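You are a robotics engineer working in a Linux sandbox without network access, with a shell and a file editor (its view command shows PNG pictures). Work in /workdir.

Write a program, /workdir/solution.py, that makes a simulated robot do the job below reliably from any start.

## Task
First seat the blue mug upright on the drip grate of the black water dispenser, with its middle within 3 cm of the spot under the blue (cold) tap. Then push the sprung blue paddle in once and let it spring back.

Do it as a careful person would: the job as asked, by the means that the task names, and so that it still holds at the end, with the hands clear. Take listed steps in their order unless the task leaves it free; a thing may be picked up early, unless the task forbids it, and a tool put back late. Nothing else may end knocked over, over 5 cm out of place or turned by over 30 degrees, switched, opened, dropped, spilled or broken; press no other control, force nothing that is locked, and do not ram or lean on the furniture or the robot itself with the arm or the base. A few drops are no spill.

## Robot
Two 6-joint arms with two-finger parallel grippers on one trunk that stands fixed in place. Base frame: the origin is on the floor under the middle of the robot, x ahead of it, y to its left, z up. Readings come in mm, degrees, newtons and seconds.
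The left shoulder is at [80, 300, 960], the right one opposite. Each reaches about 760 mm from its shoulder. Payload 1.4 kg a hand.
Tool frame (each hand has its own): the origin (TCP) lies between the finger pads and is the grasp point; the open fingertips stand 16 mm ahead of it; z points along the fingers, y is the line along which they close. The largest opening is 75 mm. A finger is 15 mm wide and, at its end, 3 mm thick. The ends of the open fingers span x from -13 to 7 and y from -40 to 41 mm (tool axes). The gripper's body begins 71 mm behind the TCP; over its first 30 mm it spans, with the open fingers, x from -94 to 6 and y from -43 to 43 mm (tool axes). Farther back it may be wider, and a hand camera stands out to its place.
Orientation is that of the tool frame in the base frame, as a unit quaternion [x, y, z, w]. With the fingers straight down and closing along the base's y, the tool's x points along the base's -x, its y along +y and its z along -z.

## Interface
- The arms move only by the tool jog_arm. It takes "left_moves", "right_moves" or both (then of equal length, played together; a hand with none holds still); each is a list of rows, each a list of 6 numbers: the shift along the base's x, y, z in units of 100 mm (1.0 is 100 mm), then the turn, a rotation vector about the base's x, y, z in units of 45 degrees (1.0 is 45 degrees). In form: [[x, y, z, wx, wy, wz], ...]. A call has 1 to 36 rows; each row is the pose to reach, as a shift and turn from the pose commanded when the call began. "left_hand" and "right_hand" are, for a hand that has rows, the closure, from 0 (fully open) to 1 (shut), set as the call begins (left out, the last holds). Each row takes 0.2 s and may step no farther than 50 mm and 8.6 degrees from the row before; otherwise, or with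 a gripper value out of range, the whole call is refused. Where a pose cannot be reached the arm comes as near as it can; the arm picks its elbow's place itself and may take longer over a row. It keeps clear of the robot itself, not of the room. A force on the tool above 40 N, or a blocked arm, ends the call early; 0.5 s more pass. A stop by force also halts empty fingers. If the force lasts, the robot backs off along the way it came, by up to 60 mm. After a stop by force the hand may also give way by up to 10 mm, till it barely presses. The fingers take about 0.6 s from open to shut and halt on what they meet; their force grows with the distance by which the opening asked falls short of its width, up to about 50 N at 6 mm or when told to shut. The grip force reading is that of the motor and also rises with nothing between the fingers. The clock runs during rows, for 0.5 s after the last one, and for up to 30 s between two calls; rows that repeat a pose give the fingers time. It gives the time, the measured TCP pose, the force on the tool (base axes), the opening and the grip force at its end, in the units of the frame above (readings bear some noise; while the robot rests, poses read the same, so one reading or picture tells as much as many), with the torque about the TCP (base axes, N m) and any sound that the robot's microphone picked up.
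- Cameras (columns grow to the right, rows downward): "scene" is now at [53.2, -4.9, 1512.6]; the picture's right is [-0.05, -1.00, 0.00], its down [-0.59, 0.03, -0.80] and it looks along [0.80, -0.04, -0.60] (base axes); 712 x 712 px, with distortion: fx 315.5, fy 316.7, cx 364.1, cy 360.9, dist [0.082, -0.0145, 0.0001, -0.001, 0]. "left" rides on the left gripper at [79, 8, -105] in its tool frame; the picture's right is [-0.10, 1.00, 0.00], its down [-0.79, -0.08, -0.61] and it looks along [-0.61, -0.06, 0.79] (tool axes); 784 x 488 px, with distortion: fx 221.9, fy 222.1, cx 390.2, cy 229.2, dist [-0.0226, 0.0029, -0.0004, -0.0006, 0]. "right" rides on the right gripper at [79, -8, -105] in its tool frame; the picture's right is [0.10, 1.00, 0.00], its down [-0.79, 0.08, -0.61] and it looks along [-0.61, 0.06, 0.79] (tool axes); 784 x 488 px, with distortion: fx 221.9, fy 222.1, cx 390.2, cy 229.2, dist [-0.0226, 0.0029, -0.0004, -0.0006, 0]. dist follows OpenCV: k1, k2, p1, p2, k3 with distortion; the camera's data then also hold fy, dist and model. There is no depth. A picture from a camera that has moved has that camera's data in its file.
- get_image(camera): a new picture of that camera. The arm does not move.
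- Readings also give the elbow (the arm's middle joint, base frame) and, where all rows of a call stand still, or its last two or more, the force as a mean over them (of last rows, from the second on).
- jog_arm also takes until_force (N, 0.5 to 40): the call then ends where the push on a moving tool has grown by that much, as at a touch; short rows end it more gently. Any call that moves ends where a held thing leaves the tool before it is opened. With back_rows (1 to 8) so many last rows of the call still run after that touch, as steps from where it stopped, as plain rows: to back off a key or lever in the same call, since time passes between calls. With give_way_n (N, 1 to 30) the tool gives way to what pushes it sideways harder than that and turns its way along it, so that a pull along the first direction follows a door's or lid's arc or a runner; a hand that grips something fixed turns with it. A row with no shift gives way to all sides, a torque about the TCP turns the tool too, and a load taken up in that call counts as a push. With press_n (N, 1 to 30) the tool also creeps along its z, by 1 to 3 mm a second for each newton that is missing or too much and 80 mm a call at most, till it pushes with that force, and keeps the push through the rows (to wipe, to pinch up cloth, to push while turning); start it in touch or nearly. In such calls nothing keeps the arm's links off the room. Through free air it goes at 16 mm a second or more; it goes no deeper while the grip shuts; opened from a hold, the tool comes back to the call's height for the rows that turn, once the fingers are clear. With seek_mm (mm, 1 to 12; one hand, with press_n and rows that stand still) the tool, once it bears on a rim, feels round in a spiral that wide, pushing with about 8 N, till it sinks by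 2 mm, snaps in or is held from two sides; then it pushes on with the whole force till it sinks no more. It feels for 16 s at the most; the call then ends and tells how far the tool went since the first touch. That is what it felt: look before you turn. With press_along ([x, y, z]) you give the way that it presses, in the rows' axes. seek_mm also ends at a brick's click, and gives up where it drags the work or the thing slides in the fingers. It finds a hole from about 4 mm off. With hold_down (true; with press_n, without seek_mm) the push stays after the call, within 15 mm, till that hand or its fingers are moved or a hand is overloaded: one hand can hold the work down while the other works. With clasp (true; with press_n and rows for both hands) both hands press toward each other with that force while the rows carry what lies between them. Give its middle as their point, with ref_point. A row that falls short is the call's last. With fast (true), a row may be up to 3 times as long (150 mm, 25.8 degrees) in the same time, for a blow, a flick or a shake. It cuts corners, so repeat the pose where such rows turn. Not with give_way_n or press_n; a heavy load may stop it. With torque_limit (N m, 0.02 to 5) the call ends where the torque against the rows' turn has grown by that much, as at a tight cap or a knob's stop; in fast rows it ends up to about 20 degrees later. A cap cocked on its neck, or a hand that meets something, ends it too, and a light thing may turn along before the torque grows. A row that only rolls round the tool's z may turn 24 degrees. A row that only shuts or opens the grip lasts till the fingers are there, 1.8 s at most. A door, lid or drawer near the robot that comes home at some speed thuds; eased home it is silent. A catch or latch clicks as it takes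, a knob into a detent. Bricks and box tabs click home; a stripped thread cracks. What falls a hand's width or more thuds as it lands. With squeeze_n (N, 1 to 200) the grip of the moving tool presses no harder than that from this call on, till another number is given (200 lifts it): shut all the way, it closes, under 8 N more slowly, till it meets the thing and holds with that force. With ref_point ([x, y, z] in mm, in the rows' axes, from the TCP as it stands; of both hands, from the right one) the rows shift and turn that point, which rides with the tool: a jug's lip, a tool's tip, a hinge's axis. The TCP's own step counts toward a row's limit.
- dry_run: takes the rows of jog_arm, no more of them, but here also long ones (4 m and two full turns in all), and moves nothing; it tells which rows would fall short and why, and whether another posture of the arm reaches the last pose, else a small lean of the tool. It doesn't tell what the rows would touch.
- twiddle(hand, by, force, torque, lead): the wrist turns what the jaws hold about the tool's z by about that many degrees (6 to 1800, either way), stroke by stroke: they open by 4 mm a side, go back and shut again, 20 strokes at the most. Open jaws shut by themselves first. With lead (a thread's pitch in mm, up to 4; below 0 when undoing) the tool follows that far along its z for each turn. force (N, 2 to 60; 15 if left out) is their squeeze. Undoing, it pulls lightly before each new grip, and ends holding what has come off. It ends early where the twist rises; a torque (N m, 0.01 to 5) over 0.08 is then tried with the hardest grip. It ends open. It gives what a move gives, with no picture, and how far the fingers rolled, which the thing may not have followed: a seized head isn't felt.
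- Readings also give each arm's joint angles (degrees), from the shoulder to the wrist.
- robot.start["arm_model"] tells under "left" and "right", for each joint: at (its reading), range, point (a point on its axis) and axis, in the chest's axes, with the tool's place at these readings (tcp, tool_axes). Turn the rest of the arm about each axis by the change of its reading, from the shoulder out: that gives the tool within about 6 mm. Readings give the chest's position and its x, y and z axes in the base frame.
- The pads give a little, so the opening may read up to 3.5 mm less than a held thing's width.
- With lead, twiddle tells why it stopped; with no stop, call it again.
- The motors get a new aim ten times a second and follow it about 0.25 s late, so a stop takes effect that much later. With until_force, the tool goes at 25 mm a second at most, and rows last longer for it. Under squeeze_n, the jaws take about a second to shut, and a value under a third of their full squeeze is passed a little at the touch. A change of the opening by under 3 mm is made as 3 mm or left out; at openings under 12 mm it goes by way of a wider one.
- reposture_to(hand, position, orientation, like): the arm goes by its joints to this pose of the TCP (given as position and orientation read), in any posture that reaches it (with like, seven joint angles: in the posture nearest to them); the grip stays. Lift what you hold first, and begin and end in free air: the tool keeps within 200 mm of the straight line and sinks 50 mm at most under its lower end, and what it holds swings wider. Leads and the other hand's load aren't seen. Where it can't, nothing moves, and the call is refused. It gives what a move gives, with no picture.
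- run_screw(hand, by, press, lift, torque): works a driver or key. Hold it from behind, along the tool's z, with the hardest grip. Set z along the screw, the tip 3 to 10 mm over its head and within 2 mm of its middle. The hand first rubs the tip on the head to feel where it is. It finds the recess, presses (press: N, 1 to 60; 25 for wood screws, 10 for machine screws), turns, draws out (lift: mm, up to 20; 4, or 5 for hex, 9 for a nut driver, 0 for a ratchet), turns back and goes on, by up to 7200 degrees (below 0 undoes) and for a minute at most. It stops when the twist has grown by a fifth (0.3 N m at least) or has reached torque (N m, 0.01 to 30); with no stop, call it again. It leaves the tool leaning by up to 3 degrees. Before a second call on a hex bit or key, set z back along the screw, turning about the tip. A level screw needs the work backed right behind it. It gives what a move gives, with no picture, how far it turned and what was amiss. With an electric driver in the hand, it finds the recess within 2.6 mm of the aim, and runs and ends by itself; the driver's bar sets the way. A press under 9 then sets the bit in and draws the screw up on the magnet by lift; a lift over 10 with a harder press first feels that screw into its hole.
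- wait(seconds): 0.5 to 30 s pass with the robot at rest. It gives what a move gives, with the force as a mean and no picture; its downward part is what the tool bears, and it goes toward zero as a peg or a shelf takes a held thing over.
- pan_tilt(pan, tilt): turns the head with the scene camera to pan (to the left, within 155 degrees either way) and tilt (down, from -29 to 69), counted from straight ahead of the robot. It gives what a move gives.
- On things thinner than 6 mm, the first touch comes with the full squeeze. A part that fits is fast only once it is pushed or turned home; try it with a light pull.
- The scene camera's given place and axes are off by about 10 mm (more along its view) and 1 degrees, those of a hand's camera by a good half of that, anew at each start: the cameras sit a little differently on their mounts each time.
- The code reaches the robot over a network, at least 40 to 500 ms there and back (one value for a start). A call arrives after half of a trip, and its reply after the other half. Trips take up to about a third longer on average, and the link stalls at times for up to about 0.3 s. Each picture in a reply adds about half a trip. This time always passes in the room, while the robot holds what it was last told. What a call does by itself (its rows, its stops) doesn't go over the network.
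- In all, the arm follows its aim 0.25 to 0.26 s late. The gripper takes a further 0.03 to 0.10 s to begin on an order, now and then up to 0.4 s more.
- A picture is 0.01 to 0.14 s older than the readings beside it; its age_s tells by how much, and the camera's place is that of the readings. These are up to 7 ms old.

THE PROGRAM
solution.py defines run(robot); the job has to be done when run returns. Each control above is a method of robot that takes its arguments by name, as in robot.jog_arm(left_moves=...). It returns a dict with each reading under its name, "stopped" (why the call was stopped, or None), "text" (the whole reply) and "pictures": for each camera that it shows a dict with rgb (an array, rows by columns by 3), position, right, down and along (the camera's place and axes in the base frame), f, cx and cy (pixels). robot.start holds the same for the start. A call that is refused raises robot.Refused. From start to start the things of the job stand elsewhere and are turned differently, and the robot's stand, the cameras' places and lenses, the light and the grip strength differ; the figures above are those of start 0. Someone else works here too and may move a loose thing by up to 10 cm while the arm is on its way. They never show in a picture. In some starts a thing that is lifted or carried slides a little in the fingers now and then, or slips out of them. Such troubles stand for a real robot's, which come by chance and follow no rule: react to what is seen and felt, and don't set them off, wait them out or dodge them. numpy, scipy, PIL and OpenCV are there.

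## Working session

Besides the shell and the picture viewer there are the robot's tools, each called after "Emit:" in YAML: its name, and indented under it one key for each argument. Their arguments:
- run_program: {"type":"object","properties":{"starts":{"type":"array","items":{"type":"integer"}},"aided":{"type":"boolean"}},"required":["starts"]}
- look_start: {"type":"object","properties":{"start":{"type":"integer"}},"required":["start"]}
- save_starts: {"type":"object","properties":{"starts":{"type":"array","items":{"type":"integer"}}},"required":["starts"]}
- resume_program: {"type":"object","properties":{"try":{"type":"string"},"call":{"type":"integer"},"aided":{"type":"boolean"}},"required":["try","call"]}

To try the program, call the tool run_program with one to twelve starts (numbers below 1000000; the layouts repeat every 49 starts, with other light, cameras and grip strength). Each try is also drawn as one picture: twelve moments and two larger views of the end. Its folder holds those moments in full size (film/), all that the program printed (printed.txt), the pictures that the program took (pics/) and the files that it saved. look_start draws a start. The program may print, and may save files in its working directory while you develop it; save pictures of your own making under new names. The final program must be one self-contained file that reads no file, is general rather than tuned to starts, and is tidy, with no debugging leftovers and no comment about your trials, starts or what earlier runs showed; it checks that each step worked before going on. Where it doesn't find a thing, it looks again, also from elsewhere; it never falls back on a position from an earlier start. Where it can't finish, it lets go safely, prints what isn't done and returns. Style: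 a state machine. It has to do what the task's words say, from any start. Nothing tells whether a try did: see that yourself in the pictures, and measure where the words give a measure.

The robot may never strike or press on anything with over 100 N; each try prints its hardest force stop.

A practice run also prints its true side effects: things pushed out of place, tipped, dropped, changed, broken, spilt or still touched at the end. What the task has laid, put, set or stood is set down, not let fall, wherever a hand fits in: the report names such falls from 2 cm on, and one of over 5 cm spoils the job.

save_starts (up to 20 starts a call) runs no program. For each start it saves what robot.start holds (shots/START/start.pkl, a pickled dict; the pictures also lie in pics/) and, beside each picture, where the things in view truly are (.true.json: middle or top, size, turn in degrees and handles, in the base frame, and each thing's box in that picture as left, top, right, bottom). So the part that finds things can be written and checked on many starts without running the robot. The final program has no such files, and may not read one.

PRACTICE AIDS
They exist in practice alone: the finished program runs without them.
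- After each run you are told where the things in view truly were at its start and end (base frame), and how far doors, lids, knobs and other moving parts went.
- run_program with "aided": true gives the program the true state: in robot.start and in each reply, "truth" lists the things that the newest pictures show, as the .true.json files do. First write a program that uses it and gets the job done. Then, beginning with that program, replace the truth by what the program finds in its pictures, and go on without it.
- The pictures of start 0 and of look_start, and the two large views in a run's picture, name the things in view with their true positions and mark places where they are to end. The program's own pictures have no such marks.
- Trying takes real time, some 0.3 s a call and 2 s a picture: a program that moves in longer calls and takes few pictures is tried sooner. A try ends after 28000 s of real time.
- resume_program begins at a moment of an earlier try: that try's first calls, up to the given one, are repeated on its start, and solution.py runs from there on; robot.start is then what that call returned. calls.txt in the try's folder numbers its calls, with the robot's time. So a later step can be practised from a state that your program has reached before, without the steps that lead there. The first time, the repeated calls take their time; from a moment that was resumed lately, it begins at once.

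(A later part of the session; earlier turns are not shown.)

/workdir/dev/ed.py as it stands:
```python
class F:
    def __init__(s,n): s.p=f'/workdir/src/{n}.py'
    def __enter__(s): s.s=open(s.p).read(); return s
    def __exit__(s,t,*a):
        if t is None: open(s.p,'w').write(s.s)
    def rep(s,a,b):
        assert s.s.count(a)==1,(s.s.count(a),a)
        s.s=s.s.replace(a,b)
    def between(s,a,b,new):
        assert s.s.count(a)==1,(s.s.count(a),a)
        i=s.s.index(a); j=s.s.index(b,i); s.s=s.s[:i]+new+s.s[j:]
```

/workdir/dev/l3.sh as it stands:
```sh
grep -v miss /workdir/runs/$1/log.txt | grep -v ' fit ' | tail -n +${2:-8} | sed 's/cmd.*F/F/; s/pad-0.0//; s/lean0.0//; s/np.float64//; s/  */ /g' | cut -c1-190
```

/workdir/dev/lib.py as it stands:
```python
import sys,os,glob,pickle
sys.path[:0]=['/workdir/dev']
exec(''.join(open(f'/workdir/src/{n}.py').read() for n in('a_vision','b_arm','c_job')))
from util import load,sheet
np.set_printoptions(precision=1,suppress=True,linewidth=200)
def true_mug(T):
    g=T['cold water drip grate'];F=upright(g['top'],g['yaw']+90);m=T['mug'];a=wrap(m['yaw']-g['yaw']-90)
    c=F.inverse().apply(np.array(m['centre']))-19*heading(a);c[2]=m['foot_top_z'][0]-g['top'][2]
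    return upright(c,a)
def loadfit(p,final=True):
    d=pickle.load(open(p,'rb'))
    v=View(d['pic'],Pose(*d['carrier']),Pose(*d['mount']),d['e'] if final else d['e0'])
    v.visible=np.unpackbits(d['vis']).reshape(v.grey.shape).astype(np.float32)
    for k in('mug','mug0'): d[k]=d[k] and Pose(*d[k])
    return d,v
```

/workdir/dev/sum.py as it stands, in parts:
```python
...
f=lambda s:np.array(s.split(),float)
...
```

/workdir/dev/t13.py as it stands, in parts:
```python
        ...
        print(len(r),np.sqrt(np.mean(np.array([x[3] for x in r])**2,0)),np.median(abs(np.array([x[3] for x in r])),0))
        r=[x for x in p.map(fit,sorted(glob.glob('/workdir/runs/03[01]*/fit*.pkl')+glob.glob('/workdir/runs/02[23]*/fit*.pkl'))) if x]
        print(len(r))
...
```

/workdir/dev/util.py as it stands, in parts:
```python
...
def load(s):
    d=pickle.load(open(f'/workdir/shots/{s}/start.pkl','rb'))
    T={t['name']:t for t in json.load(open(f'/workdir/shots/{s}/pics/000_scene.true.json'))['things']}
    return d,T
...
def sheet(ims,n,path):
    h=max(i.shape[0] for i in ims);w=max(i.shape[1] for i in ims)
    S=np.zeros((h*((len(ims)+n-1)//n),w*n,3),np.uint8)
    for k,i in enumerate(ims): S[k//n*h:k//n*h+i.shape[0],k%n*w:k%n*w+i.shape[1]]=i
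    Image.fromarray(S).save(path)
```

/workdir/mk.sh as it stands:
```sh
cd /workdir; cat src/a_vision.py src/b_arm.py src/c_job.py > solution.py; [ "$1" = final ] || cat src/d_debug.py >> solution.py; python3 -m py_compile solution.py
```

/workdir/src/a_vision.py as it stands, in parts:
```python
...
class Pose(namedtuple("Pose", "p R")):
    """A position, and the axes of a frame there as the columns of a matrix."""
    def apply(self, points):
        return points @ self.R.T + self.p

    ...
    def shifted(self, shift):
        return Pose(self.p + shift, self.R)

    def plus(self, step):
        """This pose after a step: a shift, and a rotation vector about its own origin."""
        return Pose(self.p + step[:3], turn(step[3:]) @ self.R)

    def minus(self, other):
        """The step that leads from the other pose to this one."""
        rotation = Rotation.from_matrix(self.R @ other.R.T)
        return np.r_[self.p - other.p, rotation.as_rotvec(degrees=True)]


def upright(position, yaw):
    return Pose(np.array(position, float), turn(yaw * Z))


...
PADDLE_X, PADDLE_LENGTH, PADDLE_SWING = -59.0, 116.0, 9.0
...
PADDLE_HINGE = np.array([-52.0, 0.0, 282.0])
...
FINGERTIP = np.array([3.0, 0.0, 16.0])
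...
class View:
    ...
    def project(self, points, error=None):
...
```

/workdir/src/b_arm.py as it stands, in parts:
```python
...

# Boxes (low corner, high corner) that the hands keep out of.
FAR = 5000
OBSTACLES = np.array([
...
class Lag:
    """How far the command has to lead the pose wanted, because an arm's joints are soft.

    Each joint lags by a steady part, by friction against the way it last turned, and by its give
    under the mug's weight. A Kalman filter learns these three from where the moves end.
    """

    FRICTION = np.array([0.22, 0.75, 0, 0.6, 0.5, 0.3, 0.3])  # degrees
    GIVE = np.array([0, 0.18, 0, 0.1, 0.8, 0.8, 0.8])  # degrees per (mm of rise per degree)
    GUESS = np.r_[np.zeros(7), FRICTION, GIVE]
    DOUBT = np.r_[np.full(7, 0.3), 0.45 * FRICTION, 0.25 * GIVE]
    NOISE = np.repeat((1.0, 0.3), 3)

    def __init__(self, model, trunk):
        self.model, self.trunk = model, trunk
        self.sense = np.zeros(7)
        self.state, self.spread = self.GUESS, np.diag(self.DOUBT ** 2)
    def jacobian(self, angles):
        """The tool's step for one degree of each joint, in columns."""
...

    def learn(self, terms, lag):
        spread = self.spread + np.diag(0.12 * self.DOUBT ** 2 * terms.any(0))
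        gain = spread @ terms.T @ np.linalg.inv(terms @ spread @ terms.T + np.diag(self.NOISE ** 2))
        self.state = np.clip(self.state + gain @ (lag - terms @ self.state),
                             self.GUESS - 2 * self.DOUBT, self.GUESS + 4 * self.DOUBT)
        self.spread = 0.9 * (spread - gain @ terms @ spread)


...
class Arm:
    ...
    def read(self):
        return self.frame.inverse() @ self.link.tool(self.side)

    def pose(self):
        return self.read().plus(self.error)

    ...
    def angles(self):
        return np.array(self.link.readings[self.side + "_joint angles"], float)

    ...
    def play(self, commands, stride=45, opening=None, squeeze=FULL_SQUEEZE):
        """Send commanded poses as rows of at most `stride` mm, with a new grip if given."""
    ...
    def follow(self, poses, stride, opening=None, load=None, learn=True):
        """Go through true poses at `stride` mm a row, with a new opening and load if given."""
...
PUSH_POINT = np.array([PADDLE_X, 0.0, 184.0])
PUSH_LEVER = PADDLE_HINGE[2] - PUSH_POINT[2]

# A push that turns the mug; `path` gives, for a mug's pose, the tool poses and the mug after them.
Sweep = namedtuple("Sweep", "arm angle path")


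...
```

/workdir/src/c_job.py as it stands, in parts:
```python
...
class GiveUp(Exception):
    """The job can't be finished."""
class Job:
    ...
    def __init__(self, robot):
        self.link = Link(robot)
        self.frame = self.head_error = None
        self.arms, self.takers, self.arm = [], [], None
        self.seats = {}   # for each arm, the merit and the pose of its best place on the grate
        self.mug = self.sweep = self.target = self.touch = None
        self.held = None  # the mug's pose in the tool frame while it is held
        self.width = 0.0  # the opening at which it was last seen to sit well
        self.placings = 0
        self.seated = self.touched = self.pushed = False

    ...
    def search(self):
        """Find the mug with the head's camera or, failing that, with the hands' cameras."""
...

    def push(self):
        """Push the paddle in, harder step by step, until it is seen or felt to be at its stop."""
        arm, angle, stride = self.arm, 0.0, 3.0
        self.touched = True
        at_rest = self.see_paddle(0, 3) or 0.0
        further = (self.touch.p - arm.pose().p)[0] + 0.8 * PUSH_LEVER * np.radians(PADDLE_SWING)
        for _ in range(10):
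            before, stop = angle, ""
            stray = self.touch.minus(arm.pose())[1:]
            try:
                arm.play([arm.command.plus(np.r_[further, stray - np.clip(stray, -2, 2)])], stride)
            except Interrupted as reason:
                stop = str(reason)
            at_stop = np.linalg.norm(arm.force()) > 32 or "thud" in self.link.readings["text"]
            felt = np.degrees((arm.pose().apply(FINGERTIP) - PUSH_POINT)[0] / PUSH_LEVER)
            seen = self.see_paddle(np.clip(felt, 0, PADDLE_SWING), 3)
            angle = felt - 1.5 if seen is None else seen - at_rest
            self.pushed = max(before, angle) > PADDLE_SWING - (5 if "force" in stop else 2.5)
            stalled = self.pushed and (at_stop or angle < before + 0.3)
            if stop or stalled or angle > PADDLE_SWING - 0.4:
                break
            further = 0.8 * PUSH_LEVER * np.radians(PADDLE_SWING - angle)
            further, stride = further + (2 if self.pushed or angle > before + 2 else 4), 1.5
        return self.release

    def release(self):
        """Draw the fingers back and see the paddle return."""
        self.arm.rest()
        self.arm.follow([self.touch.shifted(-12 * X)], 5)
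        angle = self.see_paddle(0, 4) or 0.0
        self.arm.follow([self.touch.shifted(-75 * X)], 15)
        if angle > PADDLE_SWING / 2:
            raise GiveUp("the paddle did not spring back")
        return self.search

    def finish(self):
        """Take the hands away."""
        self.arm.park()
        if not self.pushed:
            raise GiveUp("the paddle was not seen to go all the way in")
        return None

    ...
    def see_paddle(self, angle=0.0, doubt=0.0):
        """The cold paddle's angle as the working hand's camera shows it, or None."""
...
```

```bash
cd /workdir && d=$(ls runs | tail -1); echo $d; sh dev/l3.sh $d 1 | sed -n '/STATE push/,/STATE search/p'
```

```text
043_start215
[233.0] STATE push left | true [ 0.4 -1.4] z0 a154 tilt0 
[233.0] paddle -0.2 tip [-7.5 0. 0.1] F [-3.2 8.3 -2.2] e [ 4.8 -7.2 -12.6 1.3 0.9 -0.1] 
[235.6] mv l 1 [-71.6 2. 184.8] y-42 p-13 reach21 clr-3 F [-6.6 9.1 -1.8] w 0.0 
[235.6] paddle 0.0 tip [-1.8 -9.6 1.4] F [-6.6 9.1 -1.8] e [ 3.5 -7.9 -12.7 1.4 0.7 -0.2] 
[239.1] mv l 1 [-68.7 0.4 184.9] y-44 p-14 reach21 clr-6 F [-9.5 7.4 -1.2] w 0.0 
[239.1] paddle 1.6 tip [ 0.8 -11.9 1.8] F [-9.5 7.4 -1.2] e [ 2.4 -8.9 -12.7 1.6 0.4 -0.6] 0 pad1.5
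[242.7] mv l 1 [-65.6 -0.2 185.2] y-44 p-14 reach20 clr-9 F [-7. 0.9 1.2] w 0.0 
[242.7] paddle 3.5 tip [ 4.1 -12.1 1.6] F [-7. 0.9 1.2] e [ 1.5 -9.5 -13.2 1.7 0.3 -0.6] 0 pad3.2
[245.8] mv l 1 [-65.2 -0.2 184.3] y-44 p-14 reach21 clr-9 F [-8.4 4. 0. ] w 0.0 
[245.8] paddle 3.7 tip [ 4.4 -12.1 1.6] F [-8.4 4. 0. ] e [ 0.4 -10. -12.9 1.6 0.2 -0.8] 0 pad3.5
[249.2] mv l 1 [-64.2 0.1 185. ] y-44 p-14 reach20 clr-10 F [-6.1 -3.7 1. ] w 0.0 
[249.2] paddle 4.4 tip [ 5.8 -12.1 1.7] F [-6.1 -3.7 1. ] e [ -0.2 -10.8 -13.2 1.6 0.2 -1. ] 0 pad4.3
[252.3] mv l 1 [-62.8 -0.1 184.2] y-44 p-14 reach19 clr-12 F [-11.6 2.6 -0.5] w 0.0 
[252.3] paddle 5.0 tip [ 6.7 -12. 1.7] F [-11.6 2.6 -0.5] e [ -1.3 -11.4 -12.8 1.5 0.3 -1.4] 0 pad4.9
[255.3] mv l 1 [-62.4 0. 184.7] y-44 p-15 reach20 clr-12 F [-10.4 0.3 0.3] w 0.0 
[255.3] paddle 5.6 tip [ 7.8 -12. 1.8] F [-10.4 0.3 0.3] e [ -1.9 -12.1 -12.8 1.6 0.3 -1.1] 0 pad5.4
[258.3] mv l 1 [-61.7 -0.3 184.3] y-44 p-15 reach19 clr-13 F [-13.9 4.7 -2.6] w 0.0 
[258.3] paddle 5.7 tip [ 8.2 -12. 1.9] F [-13.9 4.7 -2.6] e [ -2.7 -12.5 -12.4 1.6 0.4 -1.5] 0 pad5.6
[261.4] mv l 1 [-61.1 -0.2 184.5] y-44 p-15 reach20 clr-14 F [-15.6 6.8 -1.6] w 0.0 
[261.4] paddle 6.0 tip [ 8.6 -11.8 1.8] F [-15.6 6.8 -1.6] e [ -3.6 -12.8 -12.4 1.4 0.3 -1.6] 0 pad6.0
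[264.2] mv l 1 [-60. 1.1 185.2] y-44 p-15 reach20 clr-15 F [ -9.2 -11.5 3.1] w 0.0 
[264.2] paddle 6.8 tip [ 10. -11.1 1.7] F [ -9.2 -11.5 3.1] e [ -4.3 -13.8 -13.2 1.6 0.4 -1.7] 0 pad6.8
[264.2] STATE release left | true [ 0.4 -1.4] z0 a154 tilt0 pad6.8
[268.5] mv l 1 [-80. -11.8 189.4] y-47 p-14 reach18 clr6 F [-6. 8.3 -2.1] w 0.0 
[270.3] mv l 5 [-84.1 6.6 182.2] y-41 p-14 reach29 clr9 F [-0.5 1.1 -1.5] w 0.0 
[270.3] paddle -0.1 tip [-2.3 2.9 -1.3] F [-0.5 1.1 -1.5] e [ 6. -7. -13.5 1.5 0.6 -0.3] 
[272.4] mv l 5 [-141.8 10.9 182.4] y-39 p-13 reach46 clr67 F [ 3.4 -10. 0.8] w 0.0 
[272.4] STATE search left | true [ 0.4 -1.4] z0 a154 tilt0 
```

```bash
cd /workdir && ls runs/043_start215/pics | grep scene.png | tail -3; cat > dev/t17.py <<'EOF'
from lib import *
import re
ims=[]
for r in sys.argv[1:]:
    fs=sorted(glob.glob(f'/workdir/runs/{r}/fit*.pkl'))[::-1]
    for p in fs:
        d,v=loadfit(p)
        if v.grey.shape[0]>600: break
    c=v.project(np.array([0,0,70.])).astype(int)
    ims.append(cv2.resize((255*(np.asarray(d['pic']['rgb'])[c[1]-45:c[1]+35,c[0]-35:c[0]+35]/255)**.7).astype(np.uint8),None,fx=4,fy=4,interpolation=cv2.INTER_CUBIC))
sheet(ims,4,'/workdir/dev/o.png')
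EOF
cd dev; python3 t17.py 043_start215 041_start215 031_start226 031_start227; cd ..; for d in runs/031* runs/023* runs/022*; do echo -n "$d: "; sed -n '/STATE push/,/STATE search/p' $d/log.txt | grep -E " paddle |STATE release" | awk '{printf "%s%s ", $1, ($2=="paddle"?$3:"REL")}'; echo; done | sed 's/runs.//' 
```

```text
131_scene.png
174_scene.png
208_scene.png
031_start199: [77.3]-0.7 [79.4]3.5 [81.3]6.7 [82.7]8.6 [82.7]REL [85.5]-1.0 
031_start215: 
031_start226: [83.7]0.3 [86.3]5.0 [88.7]8.8 [90.4]9.6 [90.4]REL [94.0]0.3 
031_start227: [95.5]-0.3 [97.7]4.2 [99.6]7.4 [100.9]8.7 [100.9]REL [103.5]-0.5 
031_start229: [102.5]-0.0 [105.3]4.4 [108.1]8.3 [110.1]9.0 [110.1]REL [114.1]-0.1 
031_start230: [61.5]-0.3 [63.8]3.6 [65.8]7.6 [67.2]8.8 [67.2]REL [70.2]-0.2 
031_start233: [61.9]0.0 [64.0]2.4 [66.4]5.8 [68.2]7.7 [69.6]8.5 [70.9]9.2 [70.9]REL [73.9]0.3 
031_start237: [122.9]-0.0 [125.6]6.1 [127.6]9.1 [127.6]REL [131.0]-0.0 
031_start238: [89.3]0.0 [92.5]5.1 [95.4]8.4 [97.7]9.3 [97.7]REL [102.4]-0.1 
031_start241: [92.4]-1.2 [95.6]2.1 [98.9]6.1 [101.2]7.0 [103.6]7.9 [103.6]REL [107.7]-1.3 
031_start242: [68.7]-0.7 [71.2]2.7 [73.7]6.0 [75.6]8.0 [75.6]REL [78.7]-0.6 
031_start244: [118.6]-1.4 [121.6]3.1 [124.3]6.0 [126.5]8.1 [126.5]REL [130.4]-1.4 
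023_start148: [96.7]-0.3 [99.8]4.4 [102.4]7.5 [104.5]8.9 [104.5]REL [108.5]-0.6 
023_start150: 
023_start156: [57.6]-0.8 [60.0]3.8 [61.9]6.9 [63.2]8.6 [63.2]REL [65.8]-0.8 
023_start157: [73.4]-0.4 [76.3]3.3 [79.1]6.4 [81.2]8.4 [81.2]REL [84.7]-0.5 
023_start161: [74.1]-0.5 [76.8]3.0 [79.0]6.8 [80.3]7.8 [81.8]8.4 [81.8]REL [84.9]-0.6 
023_start162: [68.3]0.4 [71.5]3.9 [74.1]6.9 [76.1]9.1 [76.1]REL [79.5]0.1 
023_start165: [62.7]-0.9 [65.7]3.5 [67.9]6.6 [69.5]8.3 [69.5]REL [72.5]-1.0 
023_start168: [71.9]-0.2 [75.0]4.7 [77.6]8.0 [79.7]9.0 [79.7]REL [83.3]-0.1 
023_start173: [61.4]-0.2 [64.2]2.9 [66.5]6.9 [68.2]8.3 [70.0]9.1 [70.0]REL [73.2]-0.5 
023_start174: [61.5]0.3 [64.1]3.1 [66.5]6.8 [68.2]8.5 [69.8]9.5 [69.8]REL [72.9]0.3 
023_start175: [88.3]-0.3 [90.7]3.0 [92.8]6.5 [94.4]8.8 [94.4]REL [97.1]-0.3 
023_start176: [69.2]-0.4 [72.0]3.2 [74.6]7.1 [76.3]8.7 [76.3]REL [79.7]-0.4 
022_start106: [114.3]-1.1 [117.3]2.7 [120.1]6.2 [122.3]8.0 [122.3]REL [126.1]-1.3 
022_start109: [81.1]-0.3 [83.4]1.5 [86.2]7.4 [87.7]8.5 [87.7]REL [90.5]-0.1 
022_start118: [87.4]-0.5 [90.8]4.2 [93.3]7.1 [95.2]8.4 [95.2]REL [98.7]-0.7 
022_start121: [64.7]-0.4 [67.5]2.5 [70.0]6.7 [71.7]7.8 [73.4]9.0 [73.4]REL [76.6]-0.4 
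022_start130: [95.0]-0.1 [99.2]6.2 [101.9]8.6 [101.9]REL [106.2]-0.1 
022_start133: [63.8]-0.3 [66.6]3.0 [68.9]5.9 [70.6]7.8 [72.4]8.8 [72.4]REL [75.5]-0.4 
022_start134: [92.7]-0.1 [95.2]4.0 [97.2]7.5 [98.7]9.0 [98.7]REL [101.5]-0.1 
022_start139: [76.7]0.3 [80.4]6.6 [82.7]9.3 [82.7]REL [86.7]0.5 
022_start141: [62.2]-0.3 [64.8]4.1 [66.8]7.0 [68.1]8.9 [68.1]REL [71.1]-0.3 
022_start142: [65.1]-0.6 [67.6]3.2 [69.9]6.9 [71.4]8.2 [71.4]REL [74.4]-0.3 
```

View /workdir/dev/o.png

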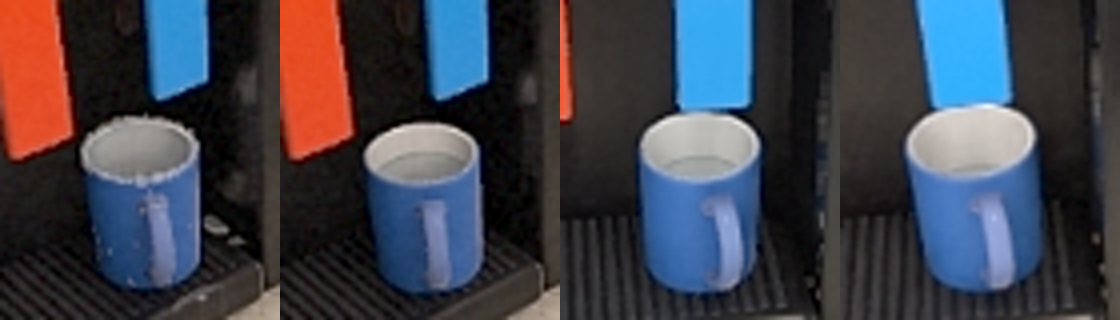

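```bash
cd /workdir/dev && sed -n '/STATE push/,/STATE search/p' ../runs/043_start215/log.txt | grep " mv " | sed 's/.*cmd/cmd/' | tr '\n' ';'; echo; cat > t18.py <<'EOF'
from lib import *
import re
d,v=loadfit(sorted(glob.glob('/workdir/runs/043_start215/fit*.pkl'))[-1]); print(d['T']['mug'],d['T']['cold water paddle'])
np.set_printoptions(precision=2)
for r in sorted(glob.glob('/workdir/runs/031*'))[:8]+['/workdir/runs/043_start215']:
    model,M=pickle.load(open(r+'/moves.pkl','rb'))
    L=[l for l in open(r+'/log.txt') if ' mv ' in l]
    FR=pickle.load(open('frames.pkl','rb')); s=int(r.split('start')[1]); R=FR[s if s in FR else s%49][1]
    A=[];b=[]
    for (side,q,cmd,rd,held,t),l in zip(M,L):
        F=R@np.array(re.search(r'F \[(.*?)\]',l).group(1).split(),float)
        lag=Lag(model[side],upright((0,0,960),0)); J=lag.jacobian(np.array(q))[:,[0,1,3,4,5,6]]
        if np.linalg.svd(J)[1][-1]<0.25: continue
        c,p=Pose(*cmd),Pose(*rd)
        if np.linalg.norm(c.p-p.p)>30: continue
        dq=np.linalg.solve(J,c.minus(p))
        Jr=np.r_[np.degrees(J[:3]),J[3:]]
        A.append((np.linalg.inv(Jr.T)*dq)[:3]);b.append(-F)
    A=np.concatenate(A);b=np.concatenate(b)
    k=least_squares(lambda k:A@k-b,np.full(6,1000.),loss='soft_l1').x
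    print(r[-8:],len(b)//3,'Nm/rad',np.degrees(k/1000).round(1),'rms',np.median(abs(A@k-b)).round(2),np.median(abs(b)).round(2))
EOF
python3 t18.py
```

```text
cmd [ 19.3   7.4 -21.7] F [-6.6  9.1 -1.8] w 0.0 ;cmd [ 31.1  15.4 -22. ] F [-9.5  7.4 -1.2] w 0.0 ;cmd [ 40.7  24.  -22.3] F [-7.   0.9  1.2] w 0.0 ;cmd [ 50.6  32.7 -21.8] F [-8.4  4.   0. ] w 0.0 ;cmd [ 59.6  41.  -22.2] F [-6.1 -3.7  1. ] w 0.0 ;cmd [ 67.6  49.6 -21.8] F [-11.6   2.6  -0.5] w 0.0 ;cmd [ 75.2  58.  -21.8] F [-10.4   0.3   0.3] w 0.0 ;cmd [ 82.4  66.8 -21.5] F [-13.9   4.7  -2.6] w 0.0 ;cmd [ 89.2  75.5 -21.3] F [-15.6   6.8  -1.6] w 0.0 ;cmd [ 94.9  82.8 -21.9] F [ -9.2 -11.5   3.1] w 0.0 ;cmd [19.3 12.  -5. ] F [-6.   8.3 -2.1] w 0.0 ;cmd [ 4.3  7.6 -3.2] F [-0.5  1.1 -1.5] w 0.0 ;cmd [ 0.8  5.5 -2.6] F [  3.4 -10.    0.8] w 0.0 ;
{'name': 'mug', 'centre': [777.0, 105.0, 1005.0], 'size': [116.0, 78.0, 95.0], 'yaw': -164.0, 'tilt': 0, 'foot_top_z': [957.0, 1052.0], 'handles': [[726.0, 90.0, 1013.0]]} {'name': 'cold water paddle', 'centre': [754.0, 75.0, 1181.0], 'handles': [[751.0, 72.0, 1142.0]], 'moves': 'turns', 'axis': [0.67, -0.74, 0.0], 'pivot': [756.0, 76.0, 1239.0], 'now': -0.0, 'shut_open': [0.0, 9.0]}
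start199 36 Nm/rad [-1.6 60.7 40.9 -3.6 34.6 -4.9] rms 1.18 2.92
start215 9 Nm/rad [   2.4  101.4    6.1    2.3   50.5 -112.1] rms 1.56 1.44
start226 29 Nm/rad [-87.3 102.9  35.5  -7.5  66.2  56.8] rms 1.33 1.9
start227 48 Nm/rad [23.9 55.1 59.6  1.3 13.7 -9.3] rms 1.27 1.98
start229 38 Nm/rad [ 45.3  65.7  49.8  -9.    6.  -58.3] rms 0.94 2.05
start230 26 Nm/rad [ 3.4 70.4 53.4 -0.2 34.4 -5. ] rms 0.77 2.15
start233 27 Nm/rad [ 38.7  89.2  51.8 -11.4  33.5 -61.7] rms 1.21 2.85
start237 44 Nm/rad [  3.4  61.3  27.5 -11.9  -6.   62.1] rms 1.44 2.71
start215 14 Nm/rad [ -1.7  53.8   6.  -12.6 -13.7  14.2] rms 1.87 2.18
```

```bash
cd /workdir/dev && cat > pu.py <<'EOF'
import sys,glob,re,numpy as np
for pre in sys.argv[1:]:
  for r in sorted(glob.glob(f'/workdir/runs/{pre}*')):
    s=open(r+'/log.txt').read()
    if 'STATE push' not in s: continue
    s=s[s.index('STATE push'):]; side=s[11]; s=s[:s.find('STATE search')]
    o=[];c=''
    for l in s.split('\n'):
        v=lambda k:','.join(str(int(round(float(x)))) for x in re.search(k+r' \[(.*?)\]',l).group(1).split())
        if ' mv ' in l: c=v('cmd')
        if '!!' in l: o.append('!'+l[l.index('!!')+2:][:60])
        if 'STATE release' in l: break
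        if ' paddle ' in l: o.append(f"{l.split()[2]}° F{v('F').split(',')[0]}"+(f" c{c}" if c else '')+(f" t{v('tip')}" if c and len(sys.argv)==2 else ''))
    print(r[-3:],side,' | '.join(o))
EOF
python3 pu.py 031 023
```

```text
199 r -0.7° F-7 | 3.5° F-22 c7,1,-6 | 6.7° F-26 c9,0,-6 | ! None ['heard: thud'] | 8.6° F-22 c10,0,-7
226 r 0.3° F-2 | 5.0° F-12 c6,0,-4 | 8.8° F-16 c7,0,-5 | 9.6° F-18 c8,0,-5
227 r -0.3° F-4 | 4.2° F-13 c8,1,-4 | 7.4° F-17 c11,1,-4 | ! None ['heard: thud'] | 8.7° F-16 c12,1,-5
229 r -0.0° F-8 | 4.4° F-18 c7,-1,-3 | 8.3° F-16 c8,-1,-4 | ! None ['heard: thud'] | 9.0° F-19 c9,-1,-3
230 r -0.3° F-4 | 3.6° F-11 c8,0,-3 | 7.6° F-15 c9,0,-3 | ! None ['heard: thud'] | 8.8° F-18 c11,0,-3
233 r 0.0° F-2 | 2.4° F-11 c9,2,-5 | 5.8° F-15 c14,1,-5 | 7.7° F-18 c16,1,-5 | 8.5° F-23 c18,1,-5 | ! None ['heard: thud'] | 9.2° F-22 c20,1,-6
237 r -0.0° F-3 | 6.1° F-16 c4,0,-5 | ! None ['heard: thud'] | 9.1° F-20 c4,0,-5
238 l 0.0° F-5 | 5.1° F-20 c6,1,-4 | 8.4° F-12 c8,1,-4 | ! None ['heard: thud'] | 9.3° F-18 c9,2,-4
241 r -1.2° F-1 | 2.1° F-13 c8,1,-4 | 6.1° F-20 c11,0,-4 | 7.0° F-20 c14,1,-4 | ! None ['heard: thud'] | 7.9° F-21 c15,1,-4
242 r -0.7° F-4 | 2.7° F-18 c9,0,-3 | 6.0° F-16 c12,0,-4 | 8.0° F-21 c14,0,-4
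244 l -1.4° F-11 | 3.1° F-15 c8,1,-5 | 6.0° F-18 c10,1,-5 | ! None ['heard: thud'] | 8.1° F-21 c12,1,-5
148 l -0.3° F0 | 4.4° F-20 c6,1,-5 | 7.5° F-17 c8,1,-5 | ! None ['heard: thud'] | 8.9° F-19 c9,1,-6
156 r -0.8° F-9 | 3.8° F-15 c7,0,-5 | 6.9° F-18 c9,0,-6 | ! None ['heard: thud'] | 8.6° F-28 c10,0,-5
157 r -0.4° F2 | 3.3° F-20 c6,-1,-4 | 6.4° F-17 c10,-1,-5 | ! None ['heard: thud'] | 8.4° F-22 c11,-1,-6
161 l -0.5° F-7 | 3.0° F-11 c9,-1,-4 | 6.8° F-15 c12,-1,-4 | ! None ['heard: thud'] | 7.8° F-19 c13,-1,-4 | 8.4° F-22 c18,-1,-4
162 l 0.4° F-10 | 3.9° F-18 c8,0,-4 | 6.9° F-17 c12,0,-4 | ! None ['heard: thud'] | 9.1° F-26 c14,0,-4
165 r -0.9° F-4 | 3.5° F-12 c8,0,-4 | 6.6° F-15 c11,0,-4 | ! None ['heard: thud'] | 8.3° F-18 c12,0,-4
168 r -0.2° F-7 | 4.7° F-19 c7,-1,-4 | 8.0° F-16 c9,-1,-5 | ! None ['heard: thud'] | 9.0° F-22 c10,-1,-5
173 r -0.2° F-10 | 2.9° F-17 c7,0,-5 | 6.9° F-18 c10,0,-5 | 8.3° F-25 c12,0,-5 | ! None ['heard: thud'] | 9.1° F-22 c16,0,-6
174 r 0.3° F-6 | 3.1° F-15 c8,1,-4 | 6.8° F-17 c11,0,-4 | 8.5° F-19 c14,0,-4 | ! None ['heard: thud'] | 9.5° F-23 c17,1,-3
175 r -0.3° F-1 | 3.0° F-11 c6,-1,-2 | 6.5° F-15 c10,-1,-2 | ! None ['heard: thud'] | 8.8° F-19 c10,-1,-3
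176 r -0.4° F1 | 3.2° F-14 c8,0,-5 | 7.1° F-18 c9,0,-5 | ! None ['heard: thud'] | 8.7° F-25 c10,0,-5
```

```bash
cd /workdir/dev && cat > t19.py <<'EOF'
from lib import *
import re
FR=pickle.load(open('frames.pkl','rb'))
G=np.array([.18,.18,0,.1,.8,.8,.8])/4.2
rows=[]
for r in sorted(glob.glob('/workdir/runs/031*')+glob.glob('/workdir/runs/02[23]*')):
    model,M=pickle.load(open(r+'/moves.pkl','rb')); s=open(r+'/log.txt').read()
    if 'STATE push' not in s: continue
    n=int(r.split('start')[1]); R=FR[n%49][1]
    s=s[s.index('STATE push'):];s=s[:s.index('STATE release')]
    P=[(float(l.split()[0][1:-1]),float(l.split()[2]),float(re.search(r'tip \[ *(\S+)',l).group(1))) for l in s.split('\n') if ' paddle ' in l and 'None' not in l]
    ms=[min(M,key=lambda m:abs(m[5]-t)) for t,_,_ in P]
    x=np.array([(m[2][0]@R)[0] for m in ms]); x=x-x[0]+P[0][2]; a=np.array([p[1] for p in P])-P[0][1]
    J=R.T@Lag(model[ms[0][0]],upright((0,0,960),0)).jacobian(np.array(ms[1][1]))[:3]
    C=J@np.diag(G)@J.T; c=1/np.linalg.inv(C)[0,0]
    D=x[1]+(9-a[1])*(x[2]-x[1])/(a[2]-a[1])
    k=np.argmax(a>8.55); D2=x[k]+(9-min(a[k],9))*2.2 if k else np.nan
    rows.append((c,D,D2)); print(n,round(c,2),round(D,1),round(D2,1),C[0].round(1),end=' | ')
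rows=np.array(rows);rows=rows[~np.isnan(rows[:,2])];print()
for k in (1,2):
    p=np.polyfit(rows[:,0],rows[:,k],1);print(p,np.std(rows[:,k]-np.polyval(p,rows[:,0])),rows[:,k].std())
EOF
python3 t19.py
```

```text
106 0.58 25.9 25.8 [ 0.8  0.8 -0.7] | 109 0.44 29.1 30.2 [ 0.7  0.9 -0.9] | 118 0.37 24.0 24.4 [ 0.8  1.1 -1.6] | 121 0.6 27.4 32.4 [ 0.9 -1.  -0.8] | 130 0.18 18.8 18.7 [ 1.5  2.6 -1.8] | 133 0.65 31.7 33.3 [ 1.4 -1.8 -1.2] | 134 0.52 24.4 24.9 [ 1.3  1.8 -1.3] | 139 0.15 17.9 17.9 [ 0.9 -1.5 -2.1] | 141 0.35 25.6 25.1 [ 2.  -2.9 -1.5] | 142 0.58 25.1 25.9 [ 1.3 -2.  -1. ] | 148 0.42 23.1 23.7 [ 1.2  2.2 -1. ] | 156 0.34 23.7 24.1 [ 1.3 -2.  -1.9] | 157 0.49 28.0 26.9 [ 0.8 -1.3 -1. ] | 161 0.72 26.0 31.2 [ 1.5  1.7 -1.2] | 162 0.64 29.6 27.8 [ 1.1  1.6 -0.8] | 165 0.56 24.8 24.9 [ 1.1 -1.6 -1. ] | 168 0.43 21.7 23.0 [ 1.  -1.5 -1.4] | 173 0.66 27.2 31.8 [ 1.5 -2.  -1.2] | 174 0.68 29.9 33.3 [ 1.9 -2.4 -1.2] | 175 0.57 28.3 27.2 [ 1.2 -1.9 -0.9] | 176 0.44 25.5 25.9 [ 0.8 -1.2 -1.2] | 199 0.44 25.0 25.0 [ 1.5 -2.3 -1.3] | 226 0.52 21.2 22.8 [ 0.9 -1.4 -1. ] | 227 0.77 23.7 24.2 [ 1.5 -1.8 -0.9] | 229 0.46 22.0 23.5 [ 1.  -1.3 -1.6] | 230 0.55 23.7 24.8 [ 1.1 -1.5 -1.1] | 233 0.94 33.7 36.4 [ 1.9 -2.1 -0.7] | 237 0.17 18.1 18.3 [ 0.9 -1.3 -2.3] | 238 0.48 21.1 22.6 [ 1.   1.7 -1. ] | 241 0.59 26.2 29.3 [ 1.3 -1.7 -1.3] | 242 0.67 28.8 27.8 [ 1.3 -1.7 -1.1] | 244 0.52 25.1 24.8 [ 1.1  1.8 -1.1] | 
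[16.5 16.7] 2.3757753584928696 3.656806261770109
[20.5 15.6] 2.561751450985656 4.297936197860735
```

```bash
cd /workdir/dev && cat > /tmp/e1.py <<'EOF'
from ed import F
p='/workdir/src/c_job.py'; s=open(p).read()
a=s.index('    def push(self):'); b=s.index('    def finish(self):')
s=s[:a]+'''    def push(self):
        """Push the paddle in with one quick stroke, as water runs; harder if it stays short."""
        arm = self.arm
        at_rest = self.see_paddle(0, 3) or 0.0
        contact = arm.command.shifted((self.touch.p - arm.pose().p) * X)
        stroke = np.r_[PUSH_DEPTH * X, 0, 0, 0] + arm.lag.thrust(arm.angles(), PUSH_FORCE)
        self.touched, self.retreat = True, contact.shifted(-8 * X)
        deadline = self.link.readings["t"] + PUSH_TIME
        for share in (1.0, 1.25, 1.5):
            stop = ""
            try:
                arm.play([contact.plus(share * stroke)], np.linalg.norm(stroke[:3]) / 5)
            except Interrupted as reason:
                stop = str(reason)
            at_stop = "force" in stop or "thud" in self.link.readings["text"]
            felt = np.degrees((arm.pose().apply(FINGERTIP) - PUSH_POINT)[0] / PUSH_LEVER)
            seen = self.see_paddle(np.clip(felt - 1, 0, PADDLE_SWING), 3)
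            short = PADDLE_SWING - (felt - 1.5 if seen is None else seen - at_rest)
            self.pushed = self.pushed or at_stop or short < 2.5
            if stop or at_stop or short < 1 or self.link.readings["t"] > deadline:
                break
        return self.release

    def release(self):
        """Draw the fingers back and see the paddle return."""
        arm = self.arm
        arm.play([self.retreat], min(45, 1 + np.linalg.norm(self.retreat.p - arm.command.p) / 4))
        angle = self.see_paddle(0, 4) or 0.0
        arm.follow([self.touch.shifted(-75 * X)], 15)
        if angle > PADDLE_SWING / 2 and (self.see_paddle(angle, 4) or 0.0) > PADDLE_SWING / 2:
            raise GiveUp("the paddle did not spring back")
        return self.search

'''+s[b:]
open(p,'w').write(s)
with F('c_job') as f:
    f.rep("self.mug = self.sweep = self.target = self.touch = None","self.mug = self.sweep = self.target = self.touch = self.retreat = None")
with F('b_arm') as f:
    f.rep("GIVE = np.array([0, 0.18, 0,","GIVE = np.array([0.18, 0.18, 0,")
    f.rep('''    def learn(self, terms, lag):''','''    def thrust(self, angles, newtons):
        """The lead for a push along x, no more aslant than the fingertips' friction holds."""
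        jacobian = self.jacobian(angles)
        give = jacobian * self.GIVE @ jacobian[:3].T / MUG_WEIGHT
        force = np.linalg.solve(give[:3], X)
        return newtons * give @ np.r_[1, np.clip(force[1:] / force[0], -0.4, 0.4)]

    def learn(self, terms, lag):''')
    f.rep('''
# Boxes (low''','''MUG_WEIGHT = 4.2                        # newtons

# Boxes (low''')
    f.rep('''PUSH_LEVER = PADDLE_HINGE[2] - PUSH_POINT[2]
''','''PUSH_LEVER = PADDLE_HINGE[2] - PUSH_POINT[2]
PUSH_DEPTH = PUSH_LEVER * np.radians(PADDLE_SWING + 1)
PUSH_FORCE = 24.0            # newtons
PUSH_TIME = 5.0              # seconds after which the push is ended, lest the mug run over
''')
EOF
PYTHONPATH=. python3 /tmp/e1.py; cd ..; sh mk.sh; cat dev/sum.py
```

```text
# one-line-per-state summary of runs with the given prefix
import re,glob,sys,numpy as np
f=lambda s:np.array(s.split(),float)
for r in sorted(glob.glob(f'/workdir/runs/{sys.argv[1]}*/log.txt')):
    o=[]
    for l in open(r):
        if m:=re.search(r'STATE (\w+) (\w)',l):
            if m[1] not in('decide','survey'): o.append(m[1][:5]+('.'+m[2] if m[1] in('turn_mug','grasp','aim') else ''))
        elif m:=re.search(r'(see|hold) (True|False) \[(.*?)\] a(\S+) lean(\S+)',l):
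            t=re.search(r'true \[(.*?)\] z(\S+) a(\S+) tilt(\d+)',l)
            s='' if m[2]=='True' else 'NO'
            if t:
                e=f(m[3])-np.r_[f(t[1]),float(t[2])]
                if abs(e).max()>6: s+='e'+','.join(str(int(x)) for x in e)
                if int(t[4])>3: s+=f't{t[4]}'
            else: s+=','.join(str(int(x)) for x in f(m[3]))+(f' l{m[5]}' if float(m[5])>3 else '')
            o.append(f'({s})' if s else '.')
        elif m:=re.search(r' paddle (\S+)',l): o.append('p'+m[1])
        elif '!!' in l: o.append('!!'+l.split('!!')[1].replace('None','').strip()[:45])
        elif 'END' in l: o.append(re.sub(' +',' ',l.strip()))
    print(r.split('/')[3],*o,'\n')
```

Emit:
resume_program:
  try: "041_start215"
  call: 101
  aided: true

```text
start 215: the program ran to its end; ended at 220 s after 37 calls; force stops 1, the hardest at 40 N; side effects: none; picture: runs/044_start215/film.png
truly, at the start (base frame, mm): mug middle [798.0, -162.0, 965.0], turned -48.0 degrees; cold water drip grate top [794.0, 111.0, 957.0], turned -48.0 degrees; cold water paddle middle [754.0, 75.0, 1181.0], turned to -0.0 degrees (shut 0.0, open 9.0); creamer cup middle [418.0, 580.0, 988.0], turned 42.0 degrees; creamer cup middle [394.0, 616.0, 992.0], turned 21.0 degrees; creamer cup middle [442.0, 553.0, 993.0], turned 160.0 degrees; creamer cup middle [415.0, 606.0, 1012.0], turned -27.0 degrees; tea sachet middle [204.0, 688.0, 958.0], turned -48.0 degrees; tea sachet middle [207.0, 692.0, 958.0], turned -48.0 degrees; tea sachet middle [211.0, 694.0, 958.0], turned -48.0 degrees; tea sachet middle [213.0, 698.0, 958.0], turned -48.0 degrees; tea sachet middle [229.0, 711.0, 1029.0], turned -48.0 degrees; creamer cup middle [432.0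, 614.0, 979.0], turned -134.0 degrees; tea sachet middle [232.0, 714.0, 1029.0], turned -48.0 degrees; tea sachet middle [236.0, 716.0, 1029.0], turned -48.0 degrees; creamer cup middle [456.0, 585.0, 979.0], turned -54.0 degrees
truly, at the end (base frame, mm): mug middle [780.0, 104.0, 1005.0], turned -165.0 degrees; cold water drip grate top [794.0, 111.0, 957.0], turned -48.0 degrees; cold water paddle middle [754.0, 75.0, 1181.0], turned to -0.0 degrees (shut 0.0, open 9.0); cup lid middle [558.0, 348.0, 1071.0], turned 16.0 degrees; cup lid middle [558.0, 348.0, 1062.0], turned -131.0 degrees; cup lid middle [558.0, 348.0, 1053.0], turned -127.0 degrees; cup lid middle [558.0, 348.0, 1044.0], turned 99.0 degrees; cup lid middle [558.0, 348.0, 1035.0], turned -148.0 degrees; cup lid middle [558.0, 348.0, 1026.0], turned 141.0 degrees; cup lid middle [558.0, 348.0, 1017.0], turned -88.0 degrees; cup lid middle [558.0, 348.0, 1008.0], turned 169.0 degrees; cup lid middle [558.0, 348.0, 999.0], turned -92.0 degrees; cup lid middle [558.0, 348.0, 991.0], turned -117.0 degrees; cup lid middle [558.0, 348.0, 982.0], turned -17.0 degrees; cup lid middle [558.0, 348.0, 973.0], turned -118.0 degrees; cup lid middle [558.0, 348.0, 964.0], turned -151.0 degrees
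truly, parts that move: cold water paddle turns from 0 (shut) to 9 (open) degrees: -0 at the start, -0 to 1 on the way, -0 at the end; hot water paddle turns from 0 (shut) to 9 (open) degrees: -0 at the start, -0 to -0 on the way, -0 at the end; hot water safety key slides from 0 (shut) to 3 (open) mm: -0 at the start, -0 to -0 on the way, -0 at the end; cup drawer slides from 0 (shut) to 360 (open) mm: 0 at the start, 0 to 0 on the way, 0 at the end; carafe regular key slides from 0 (shut) to 3 (open) mm: -0 at the start, -0 to -0 on the way, -0 at the end; large regular key slides from 0 (shut) to 3 (open) mm: -0 at the start, -0 to -0 on the way, -0 at the end; small regular key slides from 0 (shut) to 3 (open) mm: -0 at the start, -0 to -0 on the way, -0 at the end
Done: the mug stands under the cold tap, and the paddle was pushed once.
```

```bash
cd /workdir && d=$(ls runs | tail -1); echo $d; sh dev/l3.sh $d 1 | grep -E "STATE" | cut -c1-70 | head -20; sh dev/l3.sh $d 1 | sed -n '/STATE push/,/STATE search/p'
```

```text
044_start215
[170.8] STATE survey None | true [-3.7 1.1] z0 a151 tilt0 
[177.6] STATE search right | true [-3.7 1.1] z0 a151 tilt0 
[177.6] STATE decide right | true [-3.7 1.1] z0 a151 tilt0 
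[180.9] STATE grasp left | true [-3.7 1.1] z0 a151 tilt0 
[192.2] STATE slide left | true [-4.8 0.1] z0 a153 tilt0 
[196.7] STATE look_again left | true [ 1.8 -4.5] z0 a153 tilt0 
[199.6] STATE decide left | true [ 1.8 -4.5] z0 a153 tilt0 
[199.6] STATE aim left | true [ 1.8 -4.5] z0 a153 tilt0 
[209.4] STATE push left | true [ 1.8 -4.5] z0 a153 tilt0 
[211.7] STATE release left | true [ 1.8 -4.5] z0 a153 tilt0 pad0.9
[215.8] STATE search left | true [ 1.8 -4.5] z0 a153 tilt0 
[219.4] STATE decide left | true [ 1.8 -4.5] z0 a153 tilt0 
[219.4] STATE finish left | true [ 1.8 -4.5] z0 a153 tilt0 
[209.4] STATE push left | true [ 1.8 -4.5] z0 a153 tilt0 
[209.4] paddle -0.1 tip [-6.8 -0.3 -0.1] F [ 1.2 -2.7 -0.1] e [ 5.6 -7.6 -12. 2.1 0.9 0.4] 
[211.7] !! stopped in row 5 (left hand): the force on the tool passed its limit at 40 N (the readings are from after the stop); the commanded pose is now the measured one ['heard: thud', 'st
[211.7] paddle 1.1 tip [ 0.1 -11.1 0.3] F [-1.4 -1.9 0.7] e [ 3.7 -9.2 -12.4 2.3 0.6 0.2] 0 pad0.9
[211.7] STATE release left | true [ 1.8 -4.5] z0 a153 tilt0 pad0.9
[213.6] mv l 1 [-74.1 8.3 178.7] y-40 p-14 reach30 clr-1 F [ 1.2 -7.8 2. ] w 0.0 
[213.6] paddle 0.1 tip [-1.9 -1.7 -4.2] F [ 1.2 -7.8 2. ] e [ 4.5 -8.7 -12.4 2.1 0.5 0. ] 
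[215.8] mv l 5 [-130.4 23. 190.8] y-37 p-15 reach51 clr55 F [ 3.2 -9.4 0.7] w 0.0 
[215.8] STATE search left | true [ 1.8 -4.5] z0 a153 tilt0 
```

```bash
cd /workdir/dev && grep '!!' ../runs/044_start215/log.txt | cut -c1-600; python3 t17.py 044_start215; grep -h "passed its limit" ../runs/0[0-3]*/log.txt | cut -c1-250; grep -l "passed its limit" ../runs/0[0-3]*/log.txt
```

```text
[211.7]   !! stopped in row 5 (left hand): the force on the tool passed its limit at 40 N (the readings are from after the stop); the commanded pose is now the measured one ['heard: thud', 'stopped in row 5 (left hand): the force on the tool passed its limit at 40 N (the readings are from after the stop); the commanded pose is now the measured one']
[84.3]   !! stopped in row 2 (right hand): the force on the tool passed its limit at 40 N (the readings are from after the stop); the commanded pose is now the measured one ['stops so far: 1, the hardest at 40 N', 'stopped in row 2 (right hand): the 
[101.8]   !! stopped in row 8 (left hand): the force on the tool passed its limit at 40 N (the readings are from after the stop); the commanded pose is now the measured one ['heard: thud', 'stopped in row 8 (left hand): the force on the tool passed i
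[110.4]   !! stopped in row 3 (right hand): the force on the tool passed its limit at 40 N (the readings are from after the stop); the commanded pose is now the measured one ['heard: thud', 'stopped in row 3 (right hand): the force on the tool passed
[78.7]   !! stopped in row 4 (left hand): the force on the tool passed its limit at 40 N (the readings are from after the stop); the commanded pose is now the measured one ['stopped in row 4 (left hand): the force on the tool passed its limit at 40 N
../runs/010_start47/log.txt
../runs/011_start0/log.txt
../runs/021_start41/log.txt
../runs/030_start150/log.txt
```

View /workdir/dev/o.png

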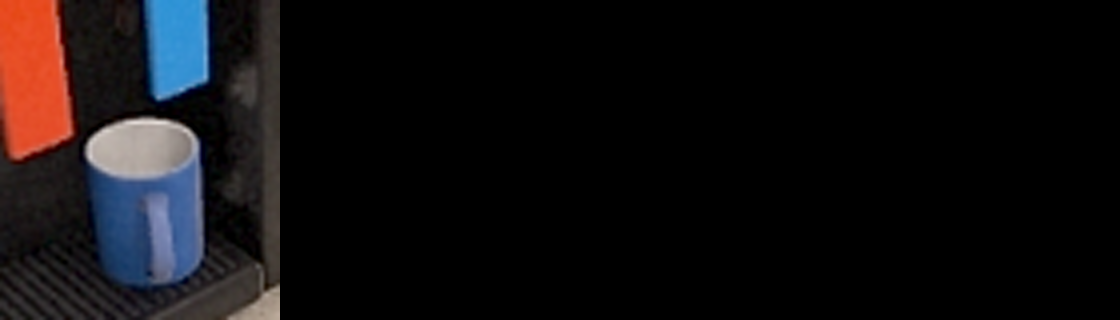

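```bash
cd /workdir/dev && cat > /tmp/e1.py <<'EOF'
from ed import F
with F('c_job') as f:
    f.rep('''        contact = arm.command.shifted((self.touch.p - arm.pose().p) * X)
        stroke = np.r_[PUSH_DEPTH * X, 0, 0, 0] + arm.lag.thrust(arm.angles(), PUSH_FORCE)
''','''        contact = arm.command.shifted((self.touch.p - arm.pose().p) * X)
        strokes = [contact.shifted(PUSH_DEPTH * X).plus(arm.lag.thrust(arm.angles(), newtons))
                   for newtons in PUSH_FORCES]
''')
    f.rep("for share in (1.0, 1.25, 1.5):","for stroke in strokes:")
    f.rep("arm.play([contact.plus(share * stroke)], np.linalg.norm(stroke[:3]) / 5)","arm.play([stroke], np.linalg.norm(stroke.p - contact.p) / 6)")
with F('b_arm') as f:
    f.rep('''        jacobian = self.jacobian(angles)
        give = jacobian * self.GIVE @ jacobian[:3].T / MUG_WEIGHT
        force = np.linalg.solve(give[:3], X)
        return newtons * give @ np.r_[1, np.clip(force[1:] / force[0], -0.4, 0.4)]
''','''        levers = self.jacobian(angles)[:3]
        give = (levers * self.GIVE).T / MUG_WEIGHT
        force = np.linalg.solve(levers @ give, X)
        turns = newtons * give @ np.r_[1, np.clip(force[1:] / force[0], -0.4, 0.4)]
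        return self.jacobian(angles + turns / 2) @ turns
''')
    f.rep("PUSH_FORCE = 24.0            # newtons","PUSH_FORCES = (18, 27, 38)   # newtons")
    f.rep("np.radians(PADDLE_SWING + 1)","np.radians(PADDLE_SWING + 0.5)")
EOF
PYTHONPATH=. python3 /tmp/e1.py; cd ..; sh mk.sh
```

```text
(no output)
```

Emit:
resume_program:
  try: "041_start215"
  call: 101
  aided: true

```text
start 215: the program ran to its end; ended at 240 s after 54 calls; force stops 1, the hardest at 44 N; side effects: none; picture: runs/045_start215/film.png
truly, at the start (base frame, mm): mug middle [798.0, -162.0, 965.0], turned -48.0 degrees; cold water drip grate top [794.0, 111.0, 957.0], turned -48.0 degrees; cold water paddle middle [754.0, 75.0, 1181.0], turned to -0.0 degrees (shut 0.0, open 9.0); creamer cup middle [418.0, 580.0, 988.0], turned 42.0 degrees; creamer cup middle [394.0, 616.0, 992.0], turned 21.0 degrees; creamer cup middle [442.0, 553.0, 993.0], turned 160.0 degrees; creamer cup middle [415.0, 606.0, 1012.0], turned -27.0 degrees; tea sachet middle [204.0, 688.0, 958.0], turned -48.0 degrees; tea sachet middle [207.0, 692.0, 958.0], turned -48.0 degrees; tea sachet middle [211.0, 694.0, 958.0], turned -48.0 degrees; tea sachet middle [213.0, 698.0, 958.0], turned -48.0 degrees; tea sachet middle [229.0, 711.0, 1029.0], turned -48.0 degrees; creamer cup middle [432.0, 614.0, 979.0], turned -134.0 degrees; tea sachet middle [232.0, 714.0, 1029.0], turned -48.0 degrees; tea sachet middle [236.0, 716.0, 1029.0], turned -48.0 degrees; creamer cup middle [456.0, 585.0, 979.0], turned -54.0 degrees
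truly, at the end (base frame, mm): mug middle [777.0, 105.0, 1005.0], turned -164.0 degrees; cold water drip grate top [794.0, 111.0, 957.0], turned -48.0 degrees; cold water paddle middle [754.0, 75.0, 1181.0], turned to -0.0 degrees (shut 0.0, open 9.0); cup lid middle [558.0, 348.0, 1071.0], turned 16.0 degrees; cup lid middle [558.0, 348.0, 1062.0], turned -131.0 degrees; cup lid middle [558.0, 348.0, 1053.0], turned -127.0 degrees; cup lid middle [558.0, 348.0, 1044.0], turned 99.0 degrees; cup lid middle [558.0, 348.0, 1035.0], turned -148.0 degrees; cup lid middle [558.0, 348.0, 1026.0], turned 141.0 degrees; cup lid middle [558.0, 348.0, 1017.0], turned -88.0 degrees; cup lid middle [558.0, 348.0, 1008.0], turned 169.0 degrees; cup lid middle [558.0, 348.0, 999.0], turned -92.0 degrees; cup lid middle [558.0, 348.0, 991.0], turned -117.0 degrees; cup lid middle [558.0, 348.0, 982.0], turned -17.0 degrees; cup lid middle [558.0, 348.0, 973.0], turned -118.0 degrees; cup lid middle [558.0, 348.0, 964.0], turned -151.0 degrees
truly, parts that move: cold water paddle turns from 0 (shut) to 9 (open) degrees: -0 at the start, -0 to 0.7 on the way, -0 at the end; hot water paddle turns from 0 (shut) to 9 (open) degrees: -0 at the start, -0 to -0 on the way, -0 at the end; hot water safety key slides from 0 (shut) to 3 (open) mm: -0 at the start, -0 to -0 on the way, -0 at the end; cup drawer slides from 0 (shut) to 360 (open) mm: 0 at the start, 0 to 0 on the way, 0 at the end; carafe regular key slides from 0 (shut) to 3 (open) mm: -0 at the start, -0 to -0 on the way, -0 at the end; large regular key slides from 0 (shut) to 3 (open) mm: -0 at the start, -0 to -0 on the way, -0 at the end; small regular key slides from 0 (shut) to 3 (open) mm: -0 at the start, -0 to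 -0 on the way, -0 at the end
Done: the mug stands under the cold tap, and the paddle was pushed once.
```

```bash
cd /workdir && d=$(ls runs | tail -1); echo $d; sh dev/l3.sh $d 1 | sed -n '/STATE push/,/STATE search/p'
```

```text
045_start215
[228.7] STATE push left | true [ 0.4 -1.4] z0 a154 tilt0 
[228.7] paddle 0.0 tip [-6.1 -0. 0.1] F [-2.3 4.8 -0.8] e [ 5.4 -7.6 -11.7 1.9 1.3 0.9] 
[231.5] !! stopped in row 7 (left hand): the force on the tool passed its limit at 44 N (the readings are from after the stop); the commanded pose is now the measured one ['heard: thud', 'st
[231.5] paddle 0.8 tip [ -0.1 -12.4 -1.3] F [-5.3 2.7 0.1] e [ 2.8 -9.1 -12.6 2.2 0.6 0.2] 0 pad0.7
[231.5] STATE release left | true [ 0.4 -1.4] z0 a154 tilt0 pad0.7
[233.4] mv l 1 [-74.2 10.1 177.1] y-40 p-15 reach33 clr-1 F [ 1.9 -6.8 1.3] w 0.0 
[233.4] paddle 0.1 tip [-1.6 -0.3 -5.5] F [ 1.9 -6.8 1.3] e [ 4.1 -9. -12.3 2. 0.9 0.3] 
[235.8] mv l 5 [-129.5 22.6 178.1] y-37 p-15 reach55 clr54 F [ 4.9 -11.5 -0.2] w 0.0 
[235.8] STATE search left | true [ 0.4 -1.4] z0 a154 tilt0 
```

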